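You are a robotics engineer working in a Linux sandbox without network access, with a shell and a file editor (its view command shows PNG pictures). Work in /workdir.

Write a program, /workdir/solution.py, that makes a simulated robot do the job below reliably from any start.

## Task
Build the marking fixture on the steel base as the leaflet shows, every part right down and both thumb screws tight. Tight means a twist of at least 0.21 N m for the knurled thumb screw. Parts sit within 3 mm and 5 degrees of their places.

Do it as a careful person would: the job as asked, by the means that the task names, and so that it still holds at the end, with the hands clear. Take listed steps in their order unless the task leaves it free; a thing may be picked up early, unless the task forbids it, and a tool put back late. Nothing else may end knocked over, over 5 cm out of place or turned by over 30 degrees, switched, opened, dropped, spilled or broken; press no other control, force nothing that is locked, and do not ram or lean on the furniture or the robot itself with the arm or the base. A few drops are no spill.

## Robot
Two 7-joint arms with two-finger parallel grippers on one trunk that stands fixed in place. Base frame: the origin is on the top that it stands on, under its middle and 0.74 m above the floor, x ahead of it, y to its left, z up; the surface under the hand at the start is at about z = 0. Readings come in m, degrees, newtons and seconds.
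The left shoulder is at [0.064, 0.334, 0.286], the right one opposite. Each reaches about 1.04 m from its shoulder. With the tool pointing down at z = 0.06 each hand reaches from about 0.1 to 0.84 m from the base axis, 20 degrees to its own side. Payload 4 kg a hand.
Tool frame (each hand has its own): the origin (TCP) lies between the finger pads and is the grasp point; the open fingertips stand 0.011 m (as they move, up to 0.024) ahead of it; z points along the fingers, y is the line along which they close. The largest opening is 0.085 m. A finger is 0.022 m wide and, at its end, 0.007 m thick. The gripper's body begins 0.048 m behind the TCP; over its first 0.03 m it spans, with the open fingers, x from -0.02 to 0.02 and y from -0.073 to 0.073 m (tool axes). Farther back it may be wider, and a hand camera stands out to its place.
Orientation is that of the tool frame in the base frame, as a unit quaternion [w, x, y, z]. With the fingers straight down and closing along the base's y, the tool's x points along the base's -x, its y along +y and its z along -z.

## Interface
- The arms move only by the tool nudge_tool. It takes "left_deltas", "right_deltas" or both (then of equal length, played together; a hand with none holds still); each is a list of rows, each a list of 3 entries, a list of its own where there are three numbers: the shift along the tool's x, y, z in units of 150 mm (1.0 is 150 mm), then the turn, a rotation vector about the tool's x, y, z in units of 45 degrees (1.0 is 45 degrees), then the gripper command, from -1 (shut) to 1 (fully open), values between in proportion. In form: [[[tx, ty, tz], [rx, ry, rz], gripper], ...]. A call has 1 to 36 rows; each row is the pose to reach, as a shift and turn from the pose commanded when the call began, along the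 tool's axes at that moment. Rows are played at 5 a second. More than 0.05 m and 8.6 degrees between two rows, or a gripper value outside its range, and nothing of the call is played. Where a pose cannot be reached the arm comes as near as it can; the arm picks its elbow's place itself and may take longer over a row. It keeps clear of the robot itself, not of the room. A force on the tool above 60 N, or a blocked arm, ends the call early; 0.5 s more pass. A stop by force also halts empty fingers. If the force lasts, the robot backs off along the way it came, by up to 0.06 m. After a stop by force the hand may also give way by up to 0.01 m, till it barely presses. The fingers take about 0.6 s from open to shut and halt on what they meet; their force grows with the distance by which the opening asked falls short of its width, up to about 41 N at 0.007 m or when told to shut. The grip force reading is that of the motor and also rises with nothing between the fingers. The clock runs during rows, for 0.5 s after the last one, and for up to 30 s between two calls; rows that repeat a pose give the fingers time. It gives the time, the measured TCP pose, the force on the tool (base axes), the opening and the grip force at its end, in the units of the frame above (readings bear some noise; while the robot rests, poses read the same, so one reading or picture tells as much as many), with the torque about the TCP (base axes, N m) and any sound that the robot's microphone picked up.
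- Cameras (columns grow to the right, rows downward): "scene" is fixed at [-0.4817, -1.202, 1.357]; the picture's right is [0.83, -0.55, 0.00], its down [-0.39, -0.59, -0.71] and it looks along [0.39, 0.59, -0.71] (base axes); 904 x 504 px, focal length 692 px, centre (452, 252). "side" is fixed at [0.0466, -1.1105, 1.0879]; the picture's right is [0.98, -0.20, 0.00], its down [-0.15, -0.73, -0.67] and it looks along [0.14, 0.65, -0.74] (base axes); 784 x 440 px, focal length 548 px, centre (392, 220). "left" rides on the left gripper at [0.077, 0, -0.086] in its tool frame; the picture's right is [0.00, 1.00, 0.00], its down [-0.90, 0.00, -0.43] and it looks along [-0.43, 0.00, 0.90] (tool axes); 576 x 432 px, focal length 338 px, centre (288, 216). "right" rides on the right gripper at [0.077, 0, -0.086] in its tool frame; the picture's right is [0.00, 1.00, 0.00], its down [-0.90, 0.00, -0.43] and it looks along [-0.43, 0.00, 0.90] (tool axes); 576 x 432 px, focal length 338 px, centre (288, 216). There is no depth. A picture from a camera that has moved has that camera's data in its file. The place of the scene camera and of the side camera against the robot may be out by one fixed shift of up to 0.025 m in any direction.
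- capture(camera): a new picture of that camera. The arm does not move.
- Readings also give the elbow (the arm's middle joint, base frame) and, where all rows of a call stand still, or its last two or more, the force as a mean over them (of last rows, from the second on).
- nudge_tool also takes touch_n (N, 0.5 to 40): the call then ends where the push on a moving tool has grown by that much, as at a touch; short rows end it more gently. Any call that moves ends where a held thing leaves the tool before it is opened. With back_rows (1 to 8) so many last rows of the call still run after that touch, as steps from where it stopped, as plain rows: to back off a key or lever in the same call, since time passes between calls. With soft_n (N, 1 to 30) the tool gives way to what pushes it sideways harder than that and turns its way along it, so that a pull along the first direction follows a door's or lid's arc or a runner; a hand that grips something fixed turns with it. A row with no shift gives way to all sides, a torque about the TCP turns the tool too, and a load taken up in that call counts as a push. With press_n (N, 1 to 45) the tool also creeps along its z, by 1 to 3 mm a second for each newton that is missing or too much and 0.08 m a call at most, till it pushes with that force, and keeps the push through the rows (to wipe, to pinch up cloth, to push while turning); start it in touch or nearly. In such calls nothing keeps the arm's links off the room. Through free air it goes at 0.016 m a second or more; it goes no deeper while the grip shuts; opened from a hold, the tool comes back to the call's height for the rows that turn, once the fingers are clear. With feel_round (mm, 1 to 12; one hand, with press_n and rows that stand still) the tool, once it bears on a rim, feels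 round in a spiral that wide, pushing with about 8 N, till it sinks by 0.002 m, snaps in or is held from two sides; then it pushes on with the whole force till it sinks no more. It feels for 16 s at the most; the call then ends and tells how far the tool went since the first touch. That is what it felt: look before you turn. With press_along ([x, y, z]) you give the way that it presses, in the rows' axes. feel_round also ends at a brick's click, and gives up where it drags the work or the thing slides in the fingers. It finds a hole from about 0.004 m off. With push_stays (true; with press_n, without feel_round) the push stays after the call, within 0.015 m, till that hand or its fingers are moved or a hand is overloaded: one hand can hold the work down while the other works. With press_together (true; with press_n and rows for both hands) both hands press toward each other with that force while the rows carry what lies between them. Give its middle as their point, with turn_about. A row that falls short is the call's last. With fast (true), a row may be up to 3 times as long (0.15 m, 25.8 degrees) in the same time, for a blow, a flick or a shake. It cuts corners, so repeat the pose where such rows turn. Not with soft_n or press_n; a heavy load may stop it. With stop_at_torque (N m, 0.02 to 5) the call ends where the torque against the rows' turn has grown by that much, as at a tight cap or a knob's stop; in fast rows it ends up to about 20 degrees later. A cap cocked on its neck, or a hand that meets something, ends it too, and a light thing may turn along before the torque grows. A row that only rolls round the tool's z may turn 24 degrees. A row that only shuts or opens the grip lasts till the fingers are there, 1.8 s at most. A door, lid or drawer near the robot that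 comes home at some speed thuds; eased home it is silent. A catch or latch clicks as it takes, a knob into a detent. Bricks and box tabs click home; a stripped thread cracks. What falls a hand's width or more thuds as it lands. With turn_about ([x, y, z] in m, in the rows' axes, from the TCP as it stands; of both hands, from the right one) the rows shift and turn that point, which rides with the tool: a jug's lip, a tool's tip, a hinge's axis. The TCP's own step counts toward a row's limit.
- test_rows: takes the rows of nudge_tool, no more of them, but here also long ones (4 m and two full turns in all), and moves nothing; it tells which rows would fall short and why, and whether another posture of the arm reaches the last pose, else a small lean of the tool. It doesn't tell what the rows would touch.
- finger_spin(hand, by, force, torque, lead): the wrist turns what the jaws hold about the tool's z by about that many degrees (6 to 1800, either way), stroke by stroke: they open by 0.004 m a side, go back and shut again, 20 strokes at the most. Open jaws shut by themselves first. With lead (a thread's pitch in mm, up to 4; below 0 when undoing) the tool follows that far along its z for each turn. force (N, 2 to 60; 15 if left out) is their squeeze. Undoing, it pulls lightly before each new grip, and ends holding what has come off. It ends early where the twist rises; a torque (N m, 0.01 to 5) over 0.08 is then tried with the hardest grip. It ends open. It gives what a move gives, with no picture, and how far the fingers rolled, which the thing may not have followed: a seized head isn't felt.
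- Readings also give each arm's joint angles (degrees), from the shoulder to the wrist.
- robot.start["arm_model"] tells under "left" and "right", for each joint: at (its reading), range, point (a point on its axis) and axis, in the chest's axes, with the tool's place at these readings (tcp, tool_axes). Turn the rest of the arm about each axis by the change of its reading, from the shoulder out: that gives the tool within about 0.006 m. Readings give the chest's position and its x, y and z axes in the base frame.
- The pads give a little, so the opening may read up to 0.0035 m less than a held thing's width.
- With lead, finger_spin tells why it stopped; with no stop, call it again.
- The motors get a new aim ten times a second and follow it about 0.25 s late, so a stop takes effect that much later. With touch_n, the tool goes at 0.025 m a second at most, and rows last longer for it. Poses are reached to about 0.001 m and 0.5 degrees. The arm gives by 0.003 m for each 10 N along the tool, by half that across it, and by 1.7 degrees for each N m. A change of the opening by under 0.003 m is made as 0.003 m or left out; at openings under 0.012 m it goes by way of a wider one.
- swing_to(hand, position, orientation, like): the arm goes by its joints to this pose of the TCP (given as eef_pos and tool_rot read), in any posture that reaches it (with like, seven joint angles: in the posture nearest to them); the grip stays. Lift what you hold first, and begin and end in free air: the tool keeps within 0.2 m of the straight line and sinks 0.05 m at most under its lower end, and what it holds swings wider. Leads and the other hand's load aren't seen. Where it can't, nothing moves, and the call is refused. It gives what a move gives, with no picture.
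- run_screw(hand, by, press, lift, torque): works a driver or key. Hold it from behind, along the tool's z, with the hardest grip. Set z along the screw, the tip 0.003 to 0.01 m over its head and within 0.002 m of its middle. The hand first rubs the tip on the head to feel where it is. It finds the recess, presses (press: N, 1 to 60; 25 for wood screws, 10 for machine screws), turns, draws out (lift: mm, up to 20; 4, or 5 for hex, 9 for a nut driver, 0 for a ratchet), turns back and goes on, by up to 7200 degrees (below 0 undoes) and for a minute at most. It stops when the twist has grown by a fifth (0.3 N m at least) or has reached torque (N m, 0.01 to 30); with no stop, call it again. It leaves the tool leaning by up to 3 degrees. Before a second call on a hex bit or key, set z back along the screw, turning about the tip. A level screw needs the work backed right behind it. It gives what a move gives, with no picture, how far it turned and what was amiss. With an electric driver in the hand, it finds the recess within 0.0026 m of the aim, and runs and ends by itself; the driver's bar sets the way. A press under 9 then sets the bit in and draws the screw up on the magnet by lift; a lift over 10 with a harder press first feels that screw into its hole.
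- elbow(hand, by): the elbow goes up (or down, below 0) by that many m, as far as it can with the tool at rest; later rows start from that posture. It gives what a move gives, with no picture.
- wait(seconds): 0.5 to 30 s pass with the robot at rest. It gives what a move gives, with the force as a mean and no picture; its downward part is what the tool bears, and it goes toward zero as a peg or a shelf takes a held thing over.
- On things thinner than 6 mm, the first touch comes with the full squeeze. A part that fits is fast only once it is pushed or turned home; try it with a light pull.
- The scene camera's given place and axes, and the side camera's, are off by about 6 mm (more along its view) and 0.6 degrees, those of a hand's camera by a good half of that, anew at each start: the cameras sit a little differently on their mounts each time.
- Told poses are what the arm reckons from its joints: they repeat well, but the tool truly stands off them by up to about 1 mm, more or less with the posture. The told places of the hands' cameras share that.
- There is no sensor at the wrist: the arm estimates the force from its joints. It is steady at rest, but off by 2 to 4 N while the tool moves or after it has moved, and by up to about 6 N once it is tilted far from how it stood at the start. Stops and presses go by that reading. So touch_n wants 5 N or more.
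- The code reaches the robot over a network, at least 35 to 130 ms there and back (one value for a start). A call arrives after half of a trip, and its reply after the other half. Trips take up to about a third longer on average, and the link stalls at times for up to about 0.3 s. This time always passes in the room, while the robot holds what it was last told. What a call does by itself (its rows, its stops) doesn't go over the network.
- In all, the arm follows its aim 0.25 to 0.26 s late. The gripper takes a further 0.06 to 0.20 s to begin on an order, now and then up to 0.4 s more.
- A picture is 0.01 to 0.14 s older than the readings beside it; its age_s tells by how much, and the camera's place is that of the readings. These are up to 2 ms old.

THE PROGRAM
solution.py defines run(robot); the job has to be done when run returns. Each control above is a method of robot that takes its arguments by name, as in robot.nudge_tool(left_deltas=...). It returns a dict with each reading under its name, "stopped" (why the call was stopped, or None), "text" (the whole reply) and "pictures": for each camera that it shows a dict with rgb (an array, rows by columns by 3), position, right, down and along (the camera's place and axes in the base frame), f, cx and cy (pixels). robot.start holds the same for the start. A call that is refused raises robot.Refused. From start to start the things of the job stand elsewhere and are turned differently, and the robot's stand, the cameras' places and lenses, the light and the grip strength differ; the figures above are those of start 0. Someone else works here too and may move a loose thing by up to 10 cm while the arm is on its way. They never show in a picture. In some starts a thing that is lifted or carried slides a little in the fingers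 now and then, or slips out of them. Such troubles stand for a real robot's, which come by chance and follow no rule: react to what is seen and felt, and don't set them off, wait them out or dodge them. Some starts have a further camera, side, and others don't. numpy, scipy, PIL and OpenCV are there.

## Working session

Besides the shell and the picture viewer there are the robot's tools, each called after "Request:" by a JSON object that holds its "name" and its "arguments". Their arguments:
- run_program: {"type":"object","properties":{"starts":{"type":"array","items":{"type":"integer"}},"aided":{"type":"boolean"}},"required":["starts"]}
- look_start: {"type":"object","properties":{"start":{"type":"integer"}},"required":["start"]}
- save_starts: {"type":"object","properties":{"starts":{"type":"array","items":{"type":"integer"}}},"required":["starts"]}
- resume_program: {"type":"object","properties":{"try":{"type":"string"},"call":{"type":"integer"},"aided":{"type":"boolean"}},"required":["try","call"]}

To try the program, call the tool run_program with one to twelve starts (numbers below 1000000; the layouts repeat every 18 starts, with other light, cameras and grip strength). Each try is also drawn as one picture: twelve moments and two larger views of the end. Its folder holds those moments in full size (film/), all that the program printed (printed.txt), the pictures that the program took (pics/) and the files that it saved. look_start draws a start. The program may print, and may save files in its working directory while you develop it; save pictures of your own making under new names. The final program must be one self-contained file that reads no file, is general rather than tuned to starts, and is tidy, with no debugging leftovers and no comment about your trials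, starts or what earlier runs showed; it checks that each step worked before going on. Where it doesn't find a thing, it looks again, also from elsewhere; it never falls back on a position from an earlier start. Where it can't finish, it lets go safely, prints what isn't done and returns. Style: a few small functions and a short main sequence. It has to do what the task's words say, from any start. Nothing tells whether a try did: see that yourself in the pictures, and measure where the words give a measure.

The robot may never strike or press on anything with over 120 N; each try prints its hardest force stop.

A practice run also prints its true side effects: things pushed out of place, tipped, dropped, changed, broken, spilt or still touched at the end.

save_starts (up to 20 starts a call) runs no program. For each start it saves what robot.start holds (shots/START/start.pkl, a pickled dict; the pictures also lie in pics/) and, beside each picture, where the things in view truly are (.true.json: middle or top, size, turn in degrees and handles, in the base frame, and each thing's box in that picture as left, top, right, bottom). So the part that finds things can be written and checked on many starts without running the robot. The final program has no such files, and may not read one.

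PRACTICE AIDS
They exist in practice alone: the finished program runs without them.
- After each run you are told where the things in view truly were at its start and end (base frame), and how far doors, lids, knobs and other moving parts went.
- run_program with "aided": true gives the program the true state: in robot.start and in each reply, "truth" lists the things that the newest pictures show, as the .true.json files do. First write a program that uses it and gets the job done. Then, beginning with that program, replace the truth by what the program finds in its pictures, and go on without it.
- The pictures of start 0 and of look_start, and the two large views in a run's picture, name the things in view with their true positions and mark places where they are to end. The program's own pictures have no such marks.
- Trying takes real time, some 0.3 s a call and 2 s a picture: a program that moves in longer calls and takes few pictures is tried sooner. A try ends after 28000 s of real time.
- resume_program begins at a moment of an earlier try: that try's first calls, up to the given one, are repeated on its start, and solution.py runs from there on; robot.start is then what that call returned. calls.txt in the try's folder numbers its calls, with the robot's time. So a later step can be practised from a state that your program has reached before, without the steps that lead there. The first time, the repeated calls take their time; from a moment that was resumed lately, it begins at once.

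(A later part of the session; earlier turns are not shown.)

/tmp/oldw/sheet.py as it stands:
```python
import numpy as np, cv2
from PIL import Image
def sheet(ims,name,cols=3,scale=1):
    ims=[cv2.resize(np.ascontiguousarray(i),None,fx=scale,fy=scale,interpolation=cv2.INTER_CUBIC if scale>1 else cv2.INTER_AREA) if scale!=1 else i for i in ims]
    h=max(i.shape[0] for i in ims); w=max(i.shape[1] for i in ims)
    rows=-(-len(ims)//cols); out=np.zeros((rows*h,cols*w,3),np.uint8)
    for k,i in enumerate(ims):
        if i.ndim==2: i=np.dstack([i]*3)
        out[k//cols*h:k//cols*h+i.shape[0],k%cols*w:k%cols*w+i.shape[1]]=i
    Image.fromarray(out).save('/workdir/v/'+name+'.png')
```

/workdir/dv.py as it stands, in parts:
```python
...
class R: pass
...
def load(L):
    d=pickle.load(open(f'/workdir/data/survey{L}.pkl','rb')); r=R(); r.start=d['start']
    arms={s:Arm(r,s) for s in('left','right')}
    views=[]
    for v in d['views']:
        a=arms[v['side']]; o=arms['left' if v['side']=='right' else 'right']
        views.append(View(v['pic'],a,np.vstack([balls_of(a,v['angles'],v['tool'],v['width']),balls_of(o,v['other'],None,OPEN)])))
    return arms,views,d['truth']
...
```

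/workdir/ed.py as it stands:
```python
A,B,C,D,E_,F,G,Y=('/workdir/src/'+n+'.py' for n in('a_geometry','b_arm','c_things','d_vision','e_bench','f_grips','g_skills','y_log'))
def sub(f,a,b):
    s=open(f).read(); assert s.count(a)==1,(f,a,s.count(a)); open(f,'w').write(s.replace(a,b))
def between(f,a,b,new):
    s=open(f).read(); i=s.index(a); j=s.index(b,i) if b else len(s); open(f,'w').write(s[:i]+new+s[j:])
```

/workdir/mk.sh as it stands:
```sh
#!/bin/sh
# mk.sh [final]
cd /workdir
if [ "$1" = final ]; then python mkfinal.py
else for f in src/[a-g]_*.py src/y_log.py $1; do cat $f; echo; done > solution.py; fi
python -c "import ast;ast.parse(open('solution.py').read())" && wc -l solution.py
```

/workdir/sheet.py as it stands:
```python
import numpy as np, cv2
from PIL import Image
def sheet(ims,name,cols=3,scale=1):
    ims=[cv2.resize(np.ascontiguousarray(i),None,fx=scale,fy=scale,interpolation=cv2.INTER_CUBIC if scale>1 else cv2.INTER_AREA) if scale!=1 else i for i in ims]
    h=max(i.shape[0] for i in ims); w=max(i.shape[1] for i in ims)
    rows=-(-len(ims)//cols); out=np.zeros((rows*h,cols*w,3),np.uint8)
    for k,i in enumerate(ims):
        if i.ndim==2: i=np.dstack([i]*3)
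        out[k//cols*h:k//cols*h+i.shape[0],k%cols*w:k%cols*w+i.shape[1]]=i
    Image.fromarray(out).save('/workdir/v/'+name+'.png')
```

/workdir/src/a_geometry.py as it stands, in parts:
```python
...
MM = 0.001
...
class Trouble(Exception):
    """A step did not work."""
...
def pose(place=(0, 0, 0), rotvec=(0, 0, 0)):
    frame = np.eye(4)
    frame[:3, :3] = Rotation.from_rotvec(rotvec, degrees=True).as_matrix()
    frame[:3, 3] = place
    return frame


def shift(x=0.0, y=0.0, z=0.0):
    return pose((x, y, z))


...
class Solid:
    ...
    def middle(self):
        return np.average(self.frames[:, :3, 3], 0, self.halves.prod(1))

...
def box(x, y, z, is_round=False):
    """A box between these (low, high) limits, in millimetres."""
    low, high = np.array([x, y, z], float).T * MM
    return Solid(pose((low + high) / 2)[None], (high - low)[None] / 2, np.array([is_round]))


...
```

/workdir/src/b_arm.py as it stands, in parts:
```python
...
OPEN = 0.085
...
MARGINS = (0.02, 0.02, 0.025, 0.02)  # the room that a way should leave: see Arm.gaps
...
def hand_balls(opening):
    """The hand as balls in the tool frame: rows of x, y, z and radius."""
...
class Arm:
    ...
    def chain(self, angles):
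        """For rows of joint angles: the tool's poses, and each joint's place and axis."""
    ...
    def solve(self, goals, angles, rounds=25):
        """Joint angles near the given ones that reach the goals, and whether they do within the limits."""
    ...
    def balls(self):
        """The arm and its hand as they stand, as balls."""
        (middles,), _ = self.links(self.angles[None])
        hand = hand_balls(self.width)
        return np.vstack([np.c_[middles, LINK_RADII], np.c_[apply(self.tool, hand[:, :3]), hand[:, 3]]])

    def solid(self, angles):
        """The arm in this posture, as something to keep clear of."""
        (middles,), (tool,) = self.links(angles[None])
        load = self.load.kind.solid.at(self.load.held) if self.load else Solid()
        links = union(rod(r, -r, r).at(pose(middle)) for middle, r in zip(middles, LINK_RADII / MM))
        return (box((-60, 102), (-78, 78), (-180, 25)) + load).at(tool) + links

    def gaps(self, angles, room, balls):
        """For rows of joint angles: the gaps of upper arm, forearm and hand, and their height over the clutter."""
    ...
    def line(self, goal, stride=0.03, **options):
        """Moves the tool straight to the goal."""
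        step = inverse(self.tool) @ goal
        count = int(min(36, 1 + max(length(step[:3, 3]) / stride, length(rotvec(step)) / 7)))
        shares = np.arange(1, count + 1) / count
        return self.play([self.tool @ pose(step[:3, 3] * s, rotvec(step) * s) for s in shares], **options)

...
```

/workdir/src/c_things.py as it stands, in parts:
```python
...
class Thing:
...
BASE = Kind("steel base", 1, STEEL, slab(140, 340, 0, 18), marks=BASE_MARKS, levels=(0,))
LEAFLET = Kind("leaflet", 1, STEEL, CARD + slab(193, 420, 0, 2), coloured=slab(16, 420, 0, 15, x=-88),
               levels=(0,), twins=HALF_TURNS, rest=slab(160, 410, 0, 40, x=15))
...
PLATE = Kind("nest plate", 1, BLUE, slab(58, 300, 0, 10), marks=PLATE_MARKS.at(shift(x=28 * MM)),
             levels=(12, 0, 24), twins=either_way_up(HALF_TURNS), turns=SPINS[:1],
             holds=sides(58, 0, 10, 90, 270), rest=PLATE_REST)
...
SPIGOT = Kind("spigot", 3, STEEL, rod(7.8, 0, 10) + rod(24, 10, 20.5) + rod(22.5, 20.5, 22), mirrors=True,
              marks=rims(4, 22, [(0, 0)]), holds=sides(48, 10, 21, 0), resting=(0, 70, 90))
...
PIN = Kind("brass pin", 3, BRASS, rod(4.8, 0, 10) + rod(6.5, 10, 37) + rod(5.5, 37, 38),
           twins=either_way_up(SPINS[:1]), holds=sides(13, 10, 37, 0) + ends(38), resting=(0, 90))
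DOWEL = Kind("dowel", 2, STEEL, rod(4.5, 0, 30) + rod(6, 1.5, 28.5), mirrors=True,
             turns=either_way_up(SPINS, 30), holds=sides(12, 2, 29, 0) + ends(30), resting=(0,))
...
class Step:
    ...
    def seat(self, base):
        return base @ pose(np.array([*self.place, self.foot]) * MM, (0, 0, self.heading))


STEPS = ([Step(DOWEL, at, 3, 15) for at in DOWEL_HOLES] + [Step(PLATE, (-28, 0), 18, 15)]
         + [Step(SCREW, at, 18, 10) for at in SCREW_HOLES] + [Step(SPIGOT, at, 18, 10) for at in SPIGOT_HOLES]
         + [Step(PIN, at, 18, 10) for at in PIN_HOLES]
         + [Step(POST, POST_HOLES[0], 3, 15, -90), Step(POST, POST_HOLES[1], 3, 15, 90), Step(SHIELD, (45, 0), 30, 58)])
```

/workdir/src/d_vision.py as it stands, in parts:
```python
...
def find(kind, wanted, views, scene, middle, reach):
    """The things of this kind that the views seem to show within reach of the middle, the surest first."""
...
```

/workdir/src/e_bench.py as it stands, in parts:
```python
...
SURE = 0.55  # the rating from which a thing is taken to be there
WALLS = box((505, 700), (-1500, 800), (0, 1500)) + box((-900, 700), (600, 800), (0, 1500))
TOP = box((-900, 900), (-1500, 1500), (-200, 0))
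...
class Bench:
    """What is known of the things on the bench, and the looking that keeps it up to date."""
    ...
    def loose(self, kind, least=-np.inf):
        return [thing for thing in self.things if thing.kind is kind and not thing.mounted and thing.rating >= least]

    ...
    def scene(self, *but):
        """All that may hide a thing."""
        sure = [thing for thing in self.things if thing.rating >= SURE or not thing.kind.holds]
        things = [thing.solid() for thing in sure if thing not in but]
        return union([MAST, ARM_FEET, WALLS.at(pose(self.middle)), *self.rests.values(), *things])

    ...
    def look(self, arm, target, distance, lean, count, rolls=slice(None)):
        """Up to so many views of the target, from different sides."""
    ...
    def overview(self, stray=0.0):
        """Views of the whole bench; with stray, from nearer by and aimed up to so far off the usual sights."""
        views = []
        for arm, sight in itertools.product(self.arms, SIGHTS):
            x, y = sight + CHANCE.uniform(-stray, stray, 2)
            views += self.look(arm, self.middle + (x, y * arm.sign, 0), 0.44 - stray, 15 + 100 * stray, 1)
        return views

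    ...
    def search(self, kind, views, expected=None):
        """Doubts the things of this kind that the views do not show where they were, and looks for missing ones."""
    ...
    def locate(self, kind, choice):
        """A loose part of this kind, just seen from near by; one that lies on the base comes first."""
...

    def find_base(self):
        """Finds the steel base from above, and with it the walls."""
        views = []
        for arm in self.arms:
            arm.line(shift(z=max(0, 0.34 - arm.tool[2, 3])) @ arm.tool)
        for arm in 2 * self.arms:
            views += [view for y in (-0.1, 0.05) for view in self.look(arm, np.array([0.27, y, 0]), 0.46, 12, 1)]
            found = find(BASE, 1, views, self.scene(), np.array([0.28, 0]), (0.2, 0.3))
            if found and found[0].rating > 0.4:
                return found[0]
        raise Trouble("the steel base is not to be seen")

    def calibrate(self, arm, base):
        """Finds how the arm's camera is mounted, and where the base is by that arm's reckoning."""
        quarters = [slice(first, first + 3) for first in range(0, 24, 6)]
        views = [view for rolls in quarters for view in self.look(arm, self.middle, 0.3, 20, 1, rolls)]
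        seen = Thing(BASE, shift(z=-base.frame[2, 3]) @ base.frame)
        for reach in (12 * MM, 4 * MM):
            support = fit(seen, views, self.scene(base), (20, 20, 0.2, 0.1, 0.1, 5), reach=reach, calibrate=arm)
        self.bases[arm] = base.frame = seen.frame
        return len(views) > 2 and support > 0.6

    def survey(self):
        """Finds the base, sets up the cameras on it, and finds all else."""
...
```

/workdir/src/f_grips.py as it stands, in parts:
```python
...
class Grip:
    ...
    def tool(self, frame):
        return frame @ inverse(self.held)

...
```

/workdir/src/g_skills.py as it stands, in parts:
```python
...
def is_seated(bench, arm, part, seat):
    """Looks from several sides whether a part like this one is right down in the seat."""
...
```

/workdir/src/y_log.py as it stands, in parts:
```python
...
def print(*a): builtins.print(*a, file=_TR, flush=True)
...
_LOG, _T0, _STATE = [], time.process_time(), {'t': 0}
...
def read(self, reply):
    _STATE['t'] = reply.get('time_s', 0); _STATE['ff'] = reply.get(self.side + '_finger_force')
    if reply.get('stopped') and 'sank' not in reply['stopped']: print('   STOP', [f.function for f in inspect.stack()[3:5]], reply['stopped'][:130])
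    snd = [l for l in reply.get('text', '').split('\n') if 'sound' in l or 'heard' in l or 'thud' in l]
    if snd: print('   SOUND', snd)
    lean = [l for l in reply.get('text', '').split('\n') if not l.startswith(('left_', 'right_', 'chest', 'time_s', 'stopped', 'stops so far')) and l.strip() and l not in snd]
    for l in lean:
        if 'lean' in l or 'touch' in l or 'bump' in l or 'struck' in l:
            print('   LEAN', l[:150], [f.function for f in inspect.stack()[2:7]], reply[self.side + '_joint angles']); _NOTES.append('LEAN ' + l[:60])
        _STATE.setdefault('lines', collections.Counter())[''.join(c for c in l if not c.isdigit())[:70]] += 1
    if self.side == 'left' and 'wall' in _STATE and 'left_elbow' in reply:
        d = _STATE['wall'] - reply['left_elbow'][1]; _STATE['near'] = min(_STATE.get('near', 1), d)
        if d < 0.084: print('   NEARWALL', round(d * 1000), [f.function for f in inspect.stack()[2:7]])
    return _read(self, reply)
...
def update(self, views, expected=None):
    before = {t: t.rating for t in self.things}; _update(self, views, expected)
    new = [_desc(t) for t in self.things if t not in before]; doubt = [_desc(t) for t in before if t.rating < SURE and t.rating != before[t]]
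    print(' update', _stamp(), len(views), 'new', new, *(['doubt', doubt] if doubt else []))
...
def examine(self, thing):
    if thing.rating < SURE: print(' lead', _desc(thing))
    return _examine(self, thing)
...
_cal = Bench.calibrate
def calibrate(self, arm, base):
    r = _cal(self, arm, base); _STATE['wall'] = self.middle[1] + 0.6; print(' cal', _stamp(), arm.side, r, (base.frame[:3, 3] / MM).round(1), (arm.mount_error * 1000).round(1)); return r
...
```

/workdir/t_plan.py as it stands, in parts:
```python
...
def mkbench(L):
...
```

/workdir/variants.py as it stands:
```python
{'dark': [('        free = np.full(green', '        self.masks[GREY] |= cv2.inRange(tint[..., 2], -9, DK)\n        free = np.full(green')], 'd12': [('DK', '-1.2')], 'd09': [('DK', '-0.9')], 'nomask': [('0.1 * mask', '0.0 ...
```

```bash
cd /workdir && sed -n '/^def likely_places/,/^def confirm/p' src/d_vision.py | head -90
```

```text
def likely_places(kind, stances, places, views, scene):
    """Those of the places where the kind's colour shows at the height that it would have in one of the stances."""
    heights = np.unique([probes(kind, stance)[0][:, 2].mean().round(3) for stance in stances[::len(stances) // 5]])
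    points = places[:, None] + heights[:, None] * UP
    points = points[np.any([view.votes(kind.colour, points)[..., 0].any(1) for view in views], 0)]
    shares = [coloured_share(kind.colour, some, some[:, -1], views, scene) for some in np.array_split(points, 10)]
    return points[np.concatenate(shares).max(1) > 0.3, 0] - heights[0] * UP


def fallen(kind, views, scene):
    """Flat things of this kind in any pose: with their corners on those of a patch of their colour in a view."""
    (frame,), (half,) = kind.solid.frames, kind.solid.halves
    face = np.insert([(1, 1), (1, -1), (-1, -1), (-1, 1)], half.argmin(), 0, 1) * half + frame[:3, 3]
    things = []
    for view in views:
        patches = cv2.findContours(view.masks[kind.colour] & view.free, cv2.RETR_EXTERNAL, cv2.CHAIN_APPROX_SIMPLE)[0]
        for patch in [patch for patch in patches if cv2.contourArea(patch) > 1500 and len(cv2.convexHull(patch)) > 4]:
            corners = (cv2.approxPolyN(patch.astype(np.float32), 4).reshape(4, 2) - view.middle) / view.focal
            for first, way in itertools.product((0, 1), (1, -1)):
                ordered = np.roll(corners[::way], first, 0)
                _, turning, place = cv2.solvePnP(face, ordered, np.eye(3), None, flags=cv2.SOLVEPNP_SQPNP)
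                things.append(Thing(kind, view.camera @ pose(place[:, 0], np.degrees(turning[:, 0]))))
    things = [thing for thing in things if abs(thing.middle()[2] - 0.04) < 0.08 and tilt(thing.frame) < 135]
    things = sorted(things, key=lambda thing: -colour_match(thing, views, scene))[:3]
    for thing in things:
        fit(thing, views, scene, (15, 15, 15, 10, 10, 10), reach=0.015)
    return [identify(kind, thing.frame, views, scene) for thing in things]


def distinct(things):
    """The likely ones of these things, the surest first, without those that lie in a surer one."""
    kept = []
    for thing in sorted(things, key=lambda thing: -thing.rating):
        surer = union(other.solid() for other in kept)
        if thing.rating > 0.3 and surer.distance(probes(thing.kind, thing.frame)[0]).min() > 0:
            kept.append(thing)
    return kept


def find(kind, wanted, views, scene, middle, reach):
    """The things of this kind that the views seem to show within reach of the middle, the surest first."""
    stride = 3 * MM + kind.coloured.halves.max() / 30
    if kind.levels:
        stances = [stance for level in kind.levels for stance in leanings(kind, [0], 4, level * MM)[:45]]
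    else:
        stances = leanings(kind, (0, 90), 30) + leanings(kind, [0], 30, -0.012)
    places = likely_places(kind, stances, grid(middle, reach, stride, Solid() if kind.levels else scene), views, scene)
    scores, found = sweep(kind, stances, places, views, scene), []
    for _ in range(wanted + (2 if kind.levels else 7)):
        if (scores > 0.2).any() and sum(thing.rating > 0.7 for thing in found) < wanted:
            stance, place = np.unravel_index(scores.argmax(), scores.shape)
            found = distinct(found + [identify(kind, pose(places[place]) @ stances[stance], views, scene)])
            scores[:, length((places - places[place])[:, :2]) < 5 * stride] = 0
    if kind.levels and kind.holds and all(thing.rating < 0.75 for thing in found):
        found = distinct(found + fallen(kind, views, scene))
    return found
```

```bash
cd /workdir && cat > t_start.py <<'EOF'
from dv import *
import glob
for s in sorted((int(os.path.basename(p)) for p in glob.glob('shots/*')),key=lambda s:(s%18,s)):
    r=R(); r.start=pickle.load(open(f'shots/{s}/start.pkl','rb')); b=Bench(r)
    true=pickle.load(open(f'data/found{s%18}.pkl','rb'))[2][0][1][:3,3]
    out=f"{s%18:2} {s:5} base {true[:2].round(2)}"
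    for arm in b.arms:
        B=arm.balls(); out+=f" | {arm.side[0]} {arm.angles.round().astype(int)} ext {(B[:,:2]+B[:,3:]).max(0).round(2)}"
    print(out)
EOF
python t_start.py
```

```text
 0     0 base [ 0.19 -0.16] | l [ 44  24  -4  87   2  69 132] ext [0.44 0.39] | r [  22   14   50   95  -11   76 -150] ext [ 0.49 -0.23]
 0    18 base [ 0.19 -0.16] | l [ 25  39 -18  48  11  95 142] ext [0.6  0.39] | r [  16   29   49   88  -23   74 -144] ext [ 0.57 -0.21]
 0    36 base [ 0.19 -0.16] | l [ 25  39 -16  56  10  86 142] ext [0.6  0.39] | r [  21   29   61   80  -25   85 -141] ext [ 0.56 -0.19]
 0  1008 base [ 0.19 -0.16] | l [ 39  21  -8  89   3  70 133] ext [0.43 0.39] | r [  12   34   50   77  -26   81 -143] ext [ 0.61 -0.22]
 1     1 base [0.29 0.04] | l [ -4  11 -30  90   6  80 155] ext [0.47 0.41] | r [ -8  21 -44  96  16  69 140] ext [ 0.49 -0.09]
 1    19 base [0.29 0.04] | l [-31  25 -59  87  22  80 150] ext [0.53 0.5 ] | r [-10  20 -46  93  15  73 142] ext [ 0.49 -0.09]
 1   145 base [0.29 0.04] | l [  36   33   60   84  -29   79 -155] ext [0.6 0.4] | r [  0  22 -38  90  14  73 140] ext [ 0.5  -0.06]
 2     2 base [ 0.29 -0.06] | l [-11  23 -32  92  13  69 156] ext [0.54 0.44] | r [  1  23 -38  90  14  73 139] ext [ 0.5  -0.05]
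 2   146 base [ 0.29 -0.06] | l [ -6  15 -37  89   9  79 148] ext [0.48 0.42] | r [-13  17 -47  89  12  80 145] ext [ 0.48 -0.1 ]
 3     3 base [ 0.29 -0.  ] | l [-29  34 -59  82  29  81 150] ext [0.58 0.52] | r [ -2  20 -39  88  12  77 142] ext [ 0.49 -0.07]
 3   147 base [ 0.29 -0.  ] | l [-36  35 -69  87  33  81 146] ext [0.56 0.55] | r [ -1  21 -41  83  14  81 140] ext [ 0.5  -0.06]
 4     4 base [ 0.29 -0.06] | l [ -3  21 -38  96  14  68 142] ext [0.49 0.42] | r [-25  33 -67  81  30  85 140] ext [ 0.55 -0.15]
 4   148 base [ 0.29 -0.06] | l [  2  21 -33  92  12  71 142] ext [0.5 0.4] | r [-30  22 -71  91  21  82 137] ext [ 0.47 -0.12]
 5     5 base [ 0.29 -0.  ] | l [-12  25 -36  91  15  69 154] ext [0.55 0.45] | r [-17  16 -49  90  12  79 146] ext [ 0.48 -0.12]
 5   149 base [ 0.29 -0.  ] | l [-32  19 -69  89  17  84 143] ext [0.47 0.48] | r [ -8  20 -47  84  15  82 140] ext [ 0.49 -0.08]
 6     6 base [ 0.29 -0.06] | l [  1  24 -40  88  16  73 137] ext [0.5 0.4] | r [-22  31 -55  89  26  74 144] ext [ 0.55 -0.15]
 6   150 base [ 0.29 -0.06] | l [-11  27 -38  90  17  69 151] ext [0.56 0.45] | r [-25  34 -64  85  30  80 139] ext [ 0.55 -0.15]
 7     7 base [ 0.29 -0.16] | l [ 46  24  -4  82   2  74 131] ext [0.43 0.39] | r [ -10   25   32   80  -13   78 -138] ext [ 0.53 -0.28]
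 8     8 base [0.29 0.04] | l [-44  35 -75 100  35  74 140] ext [0.51 0.57] | r [ 20  25 -21  79   9  78 139] ext [0.51 0.01]
 8   152 base [0.29 0.04] | l [-53  34 -83 102  35  76 143] ext [0.49 0.59] | r [  5  22 -35  83  13  79 139] ext [ 0.5  -0.04]
 9     9 base [ 0.29 -0.05] | l [  40   26   68   88  -24   82 -151] ext [0.55 0.44] | r [ 26  13 -16  88   4  79 137] ext [ 0.43 -0.  ]
 9   153 base [ 0.29 -0.05] | l [  29   25   54   90  -20   76 -152] ext [0.55 0.46] | r [ 27  27 -13  79   6  75 140] ext [0.52 0.03]
10    10 base [ 0.29 -0.06] | l [  4  19 -31  89  10  74 144] ext [0.5 0.4] | r [-32  42 -66  84  38  79 145] ext [ 0.6  -0.23]
10   154 base [ 0.29 -0.06] | l [ -5  16 -37  88   9  80 147] ext [0.48 0.42] | r [-36  19 -73  90  18  85 142] ext [ 0.46 -0.14]
11    11 base [ 0.24 -0.11] | l [ 18  22 -20  77   8  82 142] ext [0.51 0.39] | r [-40  35 -85  82  35  94 139] ext [ 0.52 -0.21]
12    12 base [ 0.29 -0.05] | l [-12  18 -27  92   9  72 164] ext [0.53 0.43] | r [  2  22 -39  81  14  82 139] ext [ 0.5  -0.05]
13    13 base [0.24 0.1 ] | l [-41  24 -68  86  23  85 152] ext [0.51 0.52] | r [  8  22 -32  83  11  79 140] ext [ 0.5  -0.04]
14    14 base [0.29 0.05] | l [-42  27 -71  91  26  80 149] ext [0.51 0.54] | r [ 33  17 -11  89   3  74 135] ext [0.43 0.02]
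15    15 base [0.24 0.1 ] | l [  12   19   37  100  -12   65 -152] ext [0.51 0.51] | r [ 42  19  -3  86   1  75 135] ext [0.43 0.05]
15    33 base [0.24 0.1 ] | l [  25   35   60   85  -30   78 -144] ext [0.59 0.49] | r [ 45  20  -1  84   0  76 134] ext [0.43 0.07]
15    51 base [0.24 0.1 ] | l [  49   21   80   98  -22   79 -144] ext [0.49 0.47] | r [ 31  28  -8  80   4  73 140] ext [0.52 0.04]
15    69 base [0.24 0.1 ] | l [  29   21   66   99  -20   73 -139] ext [0.49 0.53] | r [ 21  24 -18  79   7  78 141] ext [0.51 0.  ]
15    87 base [0.24 0.1 ] | l [  33   30   73   90  -29   82 -137] ext [0.54 0.5 ] | r [ 49  22  26  76 -10  84 156] ext [ 0.51 -0.  ]
15   105 base [0.24 0.1 ] | l [  25   28   48   90  -22   71 -154] ext [0.57 0.45] | r [ 46  19   1  78   0  83 135] ext [0.43 0.07]
15   123 base [0.24 0.1 ] | l [  17   31   49   86  -24   74 -146] ext [0.59 0.51] | r [ 34  17 -10  90   3  73 135] ext [0.43 0.03]
15   141 base [0.24 0.1 ] | l [121 -45  72  97  43  97 132] ext [0.48 0.65] | r [ 27  26 -12  79   6  75 140] ext [0.52 0.02]
16    16 base [ 0.24 -0.  ] | l [-19  29 -51  86  23  75 145] ext [0.55 0.47] | r [-10  18 -46  90  13  77 143] ext [ 0.49 -0.1 ]
16   142 base [ 0.24 -0.  ] | l [ -4  20 -37  96  13  68 143] ext [0.49 0.42] | r [-19  15 -51  90  12  81 147] ext [ 0.47 -0.12]
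17    17 base [0.29 0.04] | l [115 -35  80  98  35  89 143] ext [0.48 0.61] | r [ 34  17 -11  89   3  75 135] ext [0.43 0.03]
17   143 base [0.29 0.04] | l [-36  29 -68  88  27  81 146] ext [0.53 0.53] | r [ 32  16 -12  87   4  78 135] ext [0.43 0.02]
17  5003 base [0.29 0.04] | l [115 -36  66 103  32  93 128] ext [0.41 0.62] | r [ 17  23 -23  78   9  81 140] ext [ 0.51 -0.01]
17 77777 base [0.29 0.04] | l [  35   29   66   87  -26   82 -148] ext [0.56 0.45] | r [ 19  26 -22  83  10  73 138] ext [0.51 0.  ]
```

```bash
cd /workdir && python - <<'EOF'
from ed import *
between(E_, '    def find_base(self):', '    def calibrate(self', '''    def find_base(self):
        """Finds the steel base from above, and with it the walls; till then they are taken to be as near as can be."""
        views, balls = [], self.arms[0].balls()
        self.middle[1] = max(self.middle[1], (balls[:, 1] + balls[:, 3]).max() + MARGINS[0] - SIDE_WALL * MM)
        for arm in self.arms:
            arm.line(shift(z=max(0, 0.34 - arm.tool[2, 3])) @ arm.tool)
        for arm in 3 * self.arms:
            with contextlib.suppress(Trouble):
                views += [view for y in (-0.1, 0.05) for view in self.look(arm, np.array([0.27, y, 0]), 0.46, 12, 1)]
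            found = views and find(BASE, 1, views, self.scene(), np.array([0.28, 0]), (0.2, 0.3))
            if found and found[0].rating > 0.4:
                return found[0]
        raise Trouble("the steel base is not to be seen")

''')
sub(E_, 'WALLS = box((505, 700), (-1500, 800), (0, 1500)) + box((-900, 700), (600, 800), (0, 1500))',
 'FRONT_WALL, SIDE_WALL = 505, 600  # how far the walls stand from the base (mm)\nWALLS = box((FRONT_WALL, 700), (-1500, 800), (0, 1500)) + box((-900, 700), (SIDE_WALL, 800), (0, 1500))')
sub(Y, "if 'lean' in l or 'touch' in l or 'bump' in l or 'struck' in l:", "if 'leant' in l or 'bump' in l or 'struck' in l:")
sub(Y, "_STATE.setdefault('lines', collections.Counter())[''.join(c for c in l if not c.isdigit())[:70]] += 1", "if 'first touch' not in l: _STATE.setdefault('lines', collections.Counter())[''.join(c for c in l if not c.isdigit())[:70]] += 1")
EOF
cat > t_starts_get.py <<'EOF'
import pickle,glob,os,re
out={}
if os.path.exists('data/starts.pkl'): out=pickle.load(open('data/starts.pkl','rb'))
for p in glob.glob('shots/*/start.pkl'):
    s=int(p.split('/')[1])
    if s not in out: d=pickle.load(open(p,'rb')); out[s]={k:v for k,v in d.items() if k not in('pictures','text','truth')}
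for p in glob.glob('runs/*/log.pkl'):
    s=int(re.search(r'start(\d+)',p)[1])
    if s in out: continue
    try:
        l=pickle.load(open(p,'rb'))
        if l and 'start' in l[0] and 'arm_model' in l[0]['start'] and l[0]['start']['time_s']==0: out[s]=l[0]['start']
    except Exception as e: print(p,e)
pickle.dump(out,open('data/starts.pkl','wb')); print(len(out))
EOF
python t_starts_get.py
cat > t_start2.py <<'EOF'
from t_plan import *
import dv
S=pickle.load(open('data/starts.pkl','rb'))
class Fake:
    class Refused(Exception): pass
    def __init__(s,start): s.start=start; s.state=dict(start,stopped=None); s.worst=np.full(4,9.); s.n=0
    def move(s,side,q):
        arm=s.arms[side]; o=s.arms['left' if side=='right' else 'right']; q0=np.array(s.state[side+'_joint angles'])
        room=s.room+o.solid(np.array(s.state[o.side+'_joint angles']))
        g=arm.gaps(np.linspace(q0,q,80),room,hand_balls(OPEN)); 
        if side not in s.first: s.first[side]=g[0]
        s.worst=np.minimum(s.worst,np.where(g.min(0)<g[0]-0.0005,g.min(0),9))
        t=arm.chain(q[None])[0][0]; *xyz,w=Rotation.from_matrix(t[:3,:3]).as_quat()
        s.state=dict(s.state,**{side+'_joint angles':q,side+'_eef_pos':t[:3,3],side+'_tool_rot':[w,*xyz]}); return s.state
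    def swing_to(s,hand,position,orientation,like): s.n+=1; return s.move(hand,np.array(like))
    def nudge_tool(s,**k):
        side='left' if 'left_deltas' in k else 'right'; arm=s.arms[side]; p,r,_=k[side+'_deltas'][-1]
        q,_=arm.solve((arm.tool@pose(np.array(p)*0.15,np.array(r)*45))[None],arm.angles[None]); return s.move(side,q[0])
Bench.view=lambda self,arm: arm.side
got=[]
def fake_find(kind,n,views,*a):
    got.append(list(views)); t=R(); t.rating=1 if len(views)>1 else 0; return [t]
dv.find=fake_find
part,of=int(sys.argv[1]),int(sys.argv[2]); rooms={}
for s in sorted(S)[part::of]:
    if len(sys.argv)>3 and s<int(sys.argv[3]): continue
    L=s%18
    if L not in rooms: rooms[L]=mkbench(L)[0].room()
    f=Fake(S[s]); f.first={}; b=Bench(f); f.arms={a.side:a for a in b.arms}; f.room=rooms[L]; got.clear(); t0=time.time(); dv.CHANCE=np.random.default_rng(0)
    try: b.find_base(); res='ok'
    except Trouble as e: res='FAIL '+str(e)
    odd=res!='ok' or got!=[['left','left']] or f.worst.min()<0.012
    print('ODD' if odd else 'fine',s,L,res,got,f.n,'worst',(f.worst*1000).round().clip(-999,999),*([{k:(v*1000).round() for k,v in f.first.items()},np.round(S[s]['left_joint angles']),np.round(S[s]['right_joint angles'])] if odd else []),f'{time.time()-t0:.0f}s',flush=True)
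EOF
(OMP_NUM_THREADS=1 python t_start2.py 0 2 > /tmp/s0.txt 2>&1 & OMP_NUM_THREADS=1 python t_start2.py 1 2 > /tmp/s1.txt 2>&1; wait); cat /tmp/s0.txt /tmp/s1.txt | grep -c "^fine"; cat /tmp/s0.txt /tmp/s1.txt | grep -v "^fine\|fix" | sed 's/array//g' | cut -c1-300
```

```text
143
143
```

Request:
{"name": "save_starts", "arguments": {"starts": [900015,900033,900051,900069,900087,900017,900035,900053,900071,900089,900013,900031,900049,900067,900085,900008,900026,900014,900032,900001]}}

```text
shots/900015: start.pkl, pics/000_scene.true.json, pics/000_right.true.json, pics/000_left.true.json, pics/000_side.true.json
shots/900033: start.pkl, pics/000_scene.true.json, pics/000_right.true.json, pics/000_left.true.json, pics/000_side.true.json
shots/900051: start.pkl, pics/000_scene.true.json, pics/000_right.true.json, pics/000_left.true.json, pics/000_side.true.json
shots/900069: start.pkl, pics/000_scene.true.json, pics/000_right.true.json, pics/000_left.true.json, pics/000_side.true.json
shots/900087: start.pkl, pics/000_scene.true.json, pics/000_right.true.json, pics/000_left.true.json, pics/000_side.true.json
shots/900017: start.pkl, pics/000_scene.true.json, pics/000_right.true.json, pics/000_left.true.json, pics/000_side.true.json
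shots/900035: start.pkl, pics/000_scene.true.json, pics/000_right.true.json, pics/000_left.true.json, pics/000_side.true.json
shots/900053: start.pkl, pics/000_scene.true.json, pics/000_right.true.json, pics/000_left.true.json, pics/000_side.true.json
shots/900071: start.pkl, pics/000_scene.true.json, pics/000_right.true.json, pics/000_left.true.json, pics/000_side.true.json
shots/900089: start.pkl, pics/000_scene.true.json, pics/000_right.true.json, pics/000_left.true.json, pics/000_side.true.json
shots/900013: start.pkl, pics/000_scene.true.json, pics/000_right.true.json, pics/000_left.true.json, pics/000_side.true.json
shots/900031: start.pkl, pics/000_scene.true.json, pics/000_right.true.json, pics/000_left.true.json, pics/000_side.true.json
shots/900049: start.pkl, pics/000_scene.true.json, pics/000_right.true.json, pics/000_left.true.json, pics/000_side.true.json
shots/900067: start.pkl, pics/000_scene.true.json, pics/000_right.true.json, pics/000_left.true.json, pics/000_side.true.json
shots/900085: start.pkl, pics/000_scene.true.json, pics/000_right.true.json, pics/000_left.true.json, pics/000_side.true.json
shots/900008: start.pkl, pics/000_scene.true.json, pics/000_right.true.json, pics/000_left.true.json, pics/000_side.true.json
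shots/900026: start.pkl, pics/000_scene.true.json, pics/000_right.true.json, pics/000_left.true.json, pics/000_side.true.json
shots/900014: start.pkl, pics/000_scene.true.json, pics/000_right.true.json, pics/000_left.true.json, pics/000_side.true.json
shots/900032: start.pkl, pics/000_scene.true.json, pics/000_right.true.json, pics/000_left.true.json, pics/000_side.true.json
shots/900001: start.pkl, pics/000_scene.true.json, pics/000_right.true.json, pics/000_left.true.json, pics/000_side.true.json
```

Request:
{"name": "save_starts", "arguments": {"starts": [900105,900123,900141,900159,900177,900107,900125,900143,900161,900179,900103,900121,900139,900009,900027,900045,900000,900018,900007,900025]}}

```text
shots/900105: start.pkl, pics/000_scene.true.json, pics/000_right.true.json, pics/000_left.true.json, pics/000_side.true.json
shots/900123: start.pkl, pics/000_scene.true.json, pics/000_right.true.json, pics/000_left.true.json, pics/000_side.true.json
shots/900141: start.pkl, pics/000_scene.true.json, pics/000_right.true.json, pics/000_left.true.json, pics/000_side.true.json
shots/900159: start.pkl, pics/000_scene.true.json, pics/000_right.true.json, pics/000_left.true.json, pics/000_side.true.json
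shots/900177: start.pkl, pics/000_scene.true.json, pics/000_right.true.json, pics/000_left.true.json, pics/000_side.true.json
shots/900107: start.pkl, pics/000_scene.true.json, pics/000_right.true.json, pics/000_left.true.json, pics/000_side.true.json
shots/900125: start.pkl, pics/000_scene.true.json, pics/000_right.true.json, pics/000_left.true.json, pics/000_side.true.json
shots/900143: start.pkl, pics/000_scene.true.json, pics/000_right.true.json, pics/000_left.true.json, pics/000_side.true.json
shots/900161: start.pkl, pics/000_scene.true.json, pics/000_right.true.json, pics/000_left.true.json, pics/000_side.true.json
shots/900179: start.pkl, pics/000_scene.true.json, pics/000_right.true.json, pics/000_left.true.json, pics/000_side.true.json
shots/900103: start.pkl, pics/000_scene.true.json, pics/000_right.true.json, pics/000_left.true.json, pics/000_side.true.json
shots/900121: start.pkl, pics/000_scene.true.json, pics/000_right.true.json, pics/000_left.true.json, pics/000_side.true.json
shots/900139: start.pkl, pics/000_scene.true.json, pics/000_right.true.json, pics/000_left.true.json, pics/000_side.true.json
shots/900009: start.pkl, pics/000_scene.true.json, pics/000_right.true.json, pics/000_left.true.json, pics/000_side.true.json
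shots/900027: start.pkl, pics/000_scene.true.json, pics/000_right.true.json, pics/000_left.true.json, pics/000_side.true.json
shots/900045: start.pkl, pics/000_scene.true.json, pics/000_right.true.json, pics/000_left.true.json, pics/000_side.true.json
shots/900000: start.pkl, pics/000_scene.true.json, pics/000_right.true.json, pics/000_left.true.json, pics/000_side.true.json
shots/900018: start.pkl, pics/000_scene.true.json, pics/000_right.true.json, pics/000_left.true.json, pics/000_side.true.json
shots/900007: start.pkl, pics/000_scene.true.json, pics/000_right.true.json, pics/000_left.true.json, pics/000_side.true.json
shots/900025: start.pkl, pics/000_scene.true.json, pics/000_right.true.json, pics/000_left.true.json, pics/000_side.true.json
```

Request:
{"name": "save_starts", "arguments": {"starts": [900200,900201,900202,900203,900204,900205,900206,900207,900208,900209,900210,900211,900212,900213,900214,900215,900216,900217,900218,900219]}}

```text
shots/900200: start.pkl, pics/000_scene.true.json, pics/000_right.true.json, pics/000_left.true.json, pics/000_side.true.json
shots/900201: start.pkl, pics/000_scene.true.json, pics/000_right.true.json, pics/000_left.true.json, pics/000_side.true.json
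shots/900202: start.pkl, pics/000_scene.true.json, pics/000_right.true.json, pics/000_left.true.json, pics/000_side.true.json
shots/900203: start.pkl, pics/000_scene.true.json, pics/000_right.true.json, pics/000_left.true.json, pics/000_side.true.json
shots/900204: start.pkl, pics/000_scene.true.json, pics/000_right.true.json, pics/000_left.true.json, pics/000_side.true.json
shots/900205: start.pkl, pics/000_scene.true.json, pics/000_right.true.json, pics/000_left.true.json, pics/000_side.true.json
shots/900206: start.pkl, pics/000_scene.true.json, pics/000_right.true.json, pics/000_left.true.json, pics/000_side.true.json
shots/900207: start.pkl, pics/000_scene.true.json, pics/000_right.true.json, pics/000_left.true.json, pics/000_side.true.json
shots/900208: start.pkl, pics/000_scene.true.json, pics/000_right.true.json, pics/000_left.true.json, pics/000_side.true.json
shots/900209: start.pkl, pics/000_scene.true.json, pics/000_right.true.json, pics/000_left.true.json, pics/000_side.true.json
shots/900210: start.pkl, pics/000_scene.true.json, pics/000_right.true.json, pics/000_left.true.json, pics/000_side.true.json
shots/900211: start.pkl, pics/000_scene.true.json, pics/000_right.true.json, pics/000_left.true.json, pics/000_side.true.json
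shots/900212: start.pkl, pics/000_scene.true.json, pics/000_right.true.json, pics/000_left.true.json, pics/000_side.true.json
shots/900213: start.pkl, pics/000_scene.true.json, pics/000_right.true.json, pics/000_left.true.json, pics/000_side.true.json
shots/900214: start.pkl, pics/000_scene.true.json, pics/000_right.true.json, pics/000_left.true.json, pics/000_side.true.json
shots/900215: start.pkl, pics/000_scene.true.json, pics/000_right.true.json, pics/000_left.true.json, pics/000_side.true.json
shots/900216: start.pkl, pics/000_scene.true.json, pics/000_right.true.json, pics/000_left.true.json, pics/000_side.true.json
shots/900217: start.pkl, pics/000_scene.true.json, pics/000_right.true.json, pics/000_left.true.json, pics/000_side.true.json
shots/900218: start.pkl, pics/000_scene.true.json, pics/000_right.true.json, pics/000_left.true.json, pics/000_side.true.json
shots/900219: start.pkl, pics/000_scene.true.json, pics/000_right.true.json, pics/000_left.true.json, pics/000_side.true.json
```

```bash
cd /workdir && python t_starts_get.py && (OMP_NUM_THREADS=1 python t_start2.py 0 2 900000 > /tmp/s0.txt 2>&1 & OMP_NUM_THREADS=1 python t_start2.py 1 2 900000 > /tmp/s1.txt 2>&1; wait); cat /tmp/s0.txt /tmp/s1.txt | grep -c "^fine"; cat /tmp/s0.txt /tmp/s1.txt | grep -v "^fine\|fix" | sed 's/array//g' | cut -c1-300
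cat > t_empty.py <<'EOF'
from t_plan import *
import dv, traceback
exec(compile(open('/workdir/src/g_skills.py').read(),'g','exec'), vars(dv))
b,base=mkbench(3); b.bases={a:base.frame for a in b.arms}
Bench.look=lambda *a,**k: []
for name,f in dict(cal=lambda:b.calibrate(b.arms[0],base), over=lambda:b.update(b.overview()), leaf=lambda:b.search(LEAFLET,[]), ex=lambda:b.examine(b.loose(PIN)[0]), exp=lambda:b.examine(b.loose(PLATE)[0]),
    loc=lambda:b.locate(DOWEL,0), seat=lambda:dv.is_seated(b,b.arms[0],b.loose(SPIGOT)[0],STEPS[5].seat(base.frame)), survey=lambda:(setattr(Arm,'line',lambda *a:0),b.survey())).items():
    try: print(name,f())
    except Trouble as e: print(name,'Trouble',e)
    except Exception: print(name,traceback.format_exc()[-500:])
EOF
python t_empty.py 2>&1 | cut -c1-200; sed -n '/^def fit/,/^def /p' src/d_vision.py
```

```text
203
60
cal rint(name,f())
                    ~^^
  File "/workdir/t_empty.py", line 6, in <lambda>
    for name,f in dict(cal=lambda:b.calibrate(b.arms[0],base), over=lambda:b.update(b.overview()), leaf=lambda:b.search(LEAFLET,[]), ex=lambda:b.examine(b.loose(PIN)[0]), exp=lambda:b.examine(b.loose(
                                  ~~~~~~~~~~~^^^^^^^^^^^^^^^^
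  File "e_bench", line 199, in calibrate
  File "d_vision", line 171, in fit
ValueError: not enough values to unpack (expected 4, got 0)

over None
leaf None
ex []
exp []
loc Trouble no dowel is to be seen
  NOT SEATED
seat False
survey Trouble the steel base is not to be seen
def fit(thing, views, scene, slack, reach=5 * MM, calibrate=None):
    """Moves the thing till its edges lie on those in the views, and tells which share of them does.

    Slack is how far it may be off along x, y and z (mm) and about them (degrees).
    With an arm to calibrate, the way that its camera is mounted is fitted too."""
    mount_slack = np.repeat((3 * MM, 0.007) if calibrate else (1e-9, 1e-9), 3)
    stiffness = np.r_[np.multiply(slack[:3], MM), np.radians(slack[3:]), mount_slack] ** -2
    change, start = np.r_[np.zeros(6), calibrate.mount_error if calibrate else np.zeros(6)], thing.frame
    pivot = pose(thing.middle())
    for reach in reach * np.array([1, 0.8, 0.6, 0.4, 0.3, 0.2, 0.2]):
        matches = []
        for view in views:
            points, across, off, strength, pixel = match(thing, view, scene, reach)
            slopes = np.hstack([motion(points, across, pivot), -motion(points, across, view.told)])
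            matches.append((slopes / pixel, off / pixel, strength, np.full(len(off), pixel)))
        rows, offs, strengths, pixels = (np.concatenate(each) for each in zip(*matches))
        step, spread = np.zeros(12), np.maximum(0.4 * reach / pixels, 0.5)
        for _ in range(6):
            weighted = rows.T * strengths / (spread ** 2 + (rows @ step - offs) ** 2) / 4
            step = np.linalg.solve(weighted @ rows + np.diag(stiffness), weighted @ offs - stiffness * change)
        change += step
        thing.frame = pivot @ pose(change[:3], np.degrees(change[3:6])) @ inverse(pivot) @ start
        if calibrate:
            calibrate.mount_error = change[6:]
    return (strengths * (abs(rows @ step - offs) < np.maximum(1, 0.7 * MM / pixels))).sum() / (len(offs) + 10)


def leanings(kind, tilts, stride, lift=0.0):
```

```bash
cd /workdir && python - <<'EOF'
from ed import *
sub(E_, '''        seen = Thing(BASE, shift(z=-base.frame[2, 3]) @ base.frame)
''', '''        if len(views) < 3:
            return False
        seen = Thing(BASE, shift(z=-base.frame[2, 3]) @ base.frame)
''')
sub(E_, 'return len(views) > 2 and support > 0.6', 'return support > 0.6')
EOF
python t_empty.py 2>&1 | cut -c1-200; for s in 137 139 155; do echo == $s; grep -B3 -A3 "NOWAY\|CANNOT" runs/051_start$s/trace.txt | cut -c1-230; done
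python - <<'EOF'
import pickle, numpy as np
S=pickle.load(open('/workdir/data/starts.pkl','rb'))
for s,d in sorted(S.items()):
    l,r=np.array(d['left_joint angles']),np.array(d['right_joint angles'])
    if l[1]<0 or r[1]<0 or abs(l[0])>60 or abs(r[0])>60: print(s,s%18,l.round(),r.round(),d['left_elbow'])
EOF
```

```text
cal False
over None
leaf None
ex []
exp []
loc Trouble no dowel is to be seen
  NOT SEATED
seat False
survey Trouble the steel base is not to be seen
== 137
 cal [t169 v22 cpu5] right True [ 242.2 -105.6    0.3] [-3.1  0.8  8.  -4.1 -1.8 -3.4]
 update [t169 v22 cpu45] 12 new ['leaflet [ 619 -158  135] t0 h-2 r0.78', 'shield [ 301 -334   48] t0 h-92 r0.78', 'plate [337 166  16] t0 h91 r0.90', 'block [326 277   7] t0 h90 r0.93', 'block [ 318 -482    8] t0 h71 r0.86', 'pos
STEP dowel (-42, 108) [t169 v22 cpu45]
   NOWAY [[-0.06  -0.055 -0.032 -0.009]] [  -6.   14.   -5.  139.    5.   52. -151.] [[108.  89. -87. 142.  38.  87.  82.]]
 update [t222 v24 cpu48] 2 new ['dowel [ 142 -342   15] t180 h-180 r0.81']
 part dowel [ 142 -342   15] t180 h-180 r0.81 
 move [t222 v24 cpu61] ASIDE C1.81 right g0.49 c0.88/0.45 lean45/45
== 139
  seated 2 0.94 True 0.72
 done 
STEP thumb screw (-28, 135) [t580 v46 cpu121]
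   NOWAY [[ 0.229  0.027  0.02  -0.006]] [ -3.  10. -17. 136.   3.  42.  72.] [[ -93.   27.  -47.  142.   -8.   40. -166.]]
 update [t607 v49 cpu127] 3 new ['screw [ 235 -300   14] t90 h32 r0.80', 'screw [  72 -168   14] t90 h21 r0.69'] doubt ['screw [  75 -172   19] t27 h-86 r0.20']
 part screw [ 235 -300   14] t90 h32 r0.80 
 move [t607 v49 cpu129] direct C1.87 right g0.74 c0.48/0.65 lean45/45
== 155
 cal [t179 v22 cpu5] right True [ 242.5 -105.4    0.4] [-3.6  2.  -3.   6.2  2.9  4.3]
 update [t179 v22 cpu44] 12 new ['leaflet [ 620 -157  135] t0 h-2 r0.83', 'shield [ 301 -334   49] t0 h88 r0.86', 'plate [338 167  16] t0 h92 r0.93', 'block [326 277   8] t0 h90 r0.94', 'block [ 319 -482    9] t0 h71 r0.85', 'post
STEP dowel (-42, 108) [t179 v22 cpu44]
   NOWAY [[-0.058 -0.056 -0.033 -0.009]] [  -7.   14.   -6.  139.    5.   52. -152.] [[107.  89. -87. 142.  38.  87.  82.]]
 update [t235 v24 cpu47] 2 new ['dowel [ 142 -341   15] t0 h0 r0.80']
 part dowel [ 142 -341   15] t0 h0 r0.80 
 move [t235 v24 cpu58] ASIDE C1.83 right g0.53 c0.87/0.43 lean45/45
17 17 [115. -35.  80.  98.  35.  89. 143.] [ 34.  17. -11.  89.   3.  75. 135.] [0.1702, 0.5419, 0.6331]
27 9 [-127.  -47.  -75.   92.  -46.   99. -131.] [  8.  23. -33.  84.  13.  77. 139.] [0.2419, 0.074, 0.566]
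45 9 [-129.  -43.  -74.  102.  -41.   92. -121.] [ 12.  21. -26.  80.   9.  82. 142.] [0.2371, 0.0971, 0.588]
54 0 [ 27.  43. -23.  42.  16.  98. 138.] [111. -37.  76. 100.  36.  91. 142.] [0.3162, 0.2068, 0.5961]
68 14 [119. -34.  70. 101.  32.  92. 127.] [ 20.  23. -19.  74.   7.  84. 141.] [0.1831, 0.5279, 0.637]
71 17 [119. -42.  75.  97.  40.  94. 135.] [ 12.  24. -29.  81.  12.  78. 138.] [0.2022, 0.566, 0.604]
72 0 [ 27.  41. -19.  48.  12.  92. 139.] [118. -42.  78. 100.  40.  90. 136.] [0.3089, 0.211, 0.6041]
81 9 [-128.  -45.  -74.   91.  -44.  101. -130.] [ 17.  34. -19.  65.  11.  82. 145.] [0.2369, 0.0829, 0.5771]
104 14 [122. -42.  77.  95.  40.  95. 135.] [ 12.  21. -26.  80.  10.  81. 141.] [0.2129, 0.5589, 0.6048]
108 0 [ 23.  38. -18.  56.  11.  87. 142.] [113. -41.  78. 106.  40.  86. 138.] [0.3011, 0.2331, 0.617]
141 15 [121. -45.  72.  97.  43.  97. 132.] [ 27.  26. -12.  79.   6.  75. 140.] [0.219, 0.579, 0.5859]
162 0 [ 43.  24.  -7.  84.   3.  72. 130.] [120. -41.  78.  99.  40.  91. 135.] [0.1901, 0.2161, 0.6701]
5003 17 [115. -36.  66. 103.  32.  93. 128.] [ 17.  23. -23.  78.   9.  81. 140.] [0.1701, 0.544, 0.6309]
900014 14 [116. -40.  76.  97.  38.  94. 138.] [ 23.  24. -16.  79.   7.  78. 141.] [0.187, 0.5611, 0.614]
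900161 17 [119. -43.  79. 103.  42.  88. 134.] [ 24.  12. -18.  89.   4.  79. 138.] [0.2061, 0.573, 0.5971]
900207 9 [117. -20.  86. 104.  20.  78. 144.] [ 34.  16.  -9.  89.   2.  76. 136.] [0.132, 0.4449, 0.6839]
900213 15 [116. -43.  79.  95.  42.  94. 142.] [ 24.  28. -17.  83.   8.  70. 138.] [0.1939, 0.5801, 0.5972]
900215 17 [123. -43.  79.  99.  42.  91. 133.] [ 10.  36. -31.  69.  18.  80. 140.] [0.222, 0.5631, 0.597]
```

```bash
cd /workdir && ./mk.sh
```

```text
1802 solution.py
```

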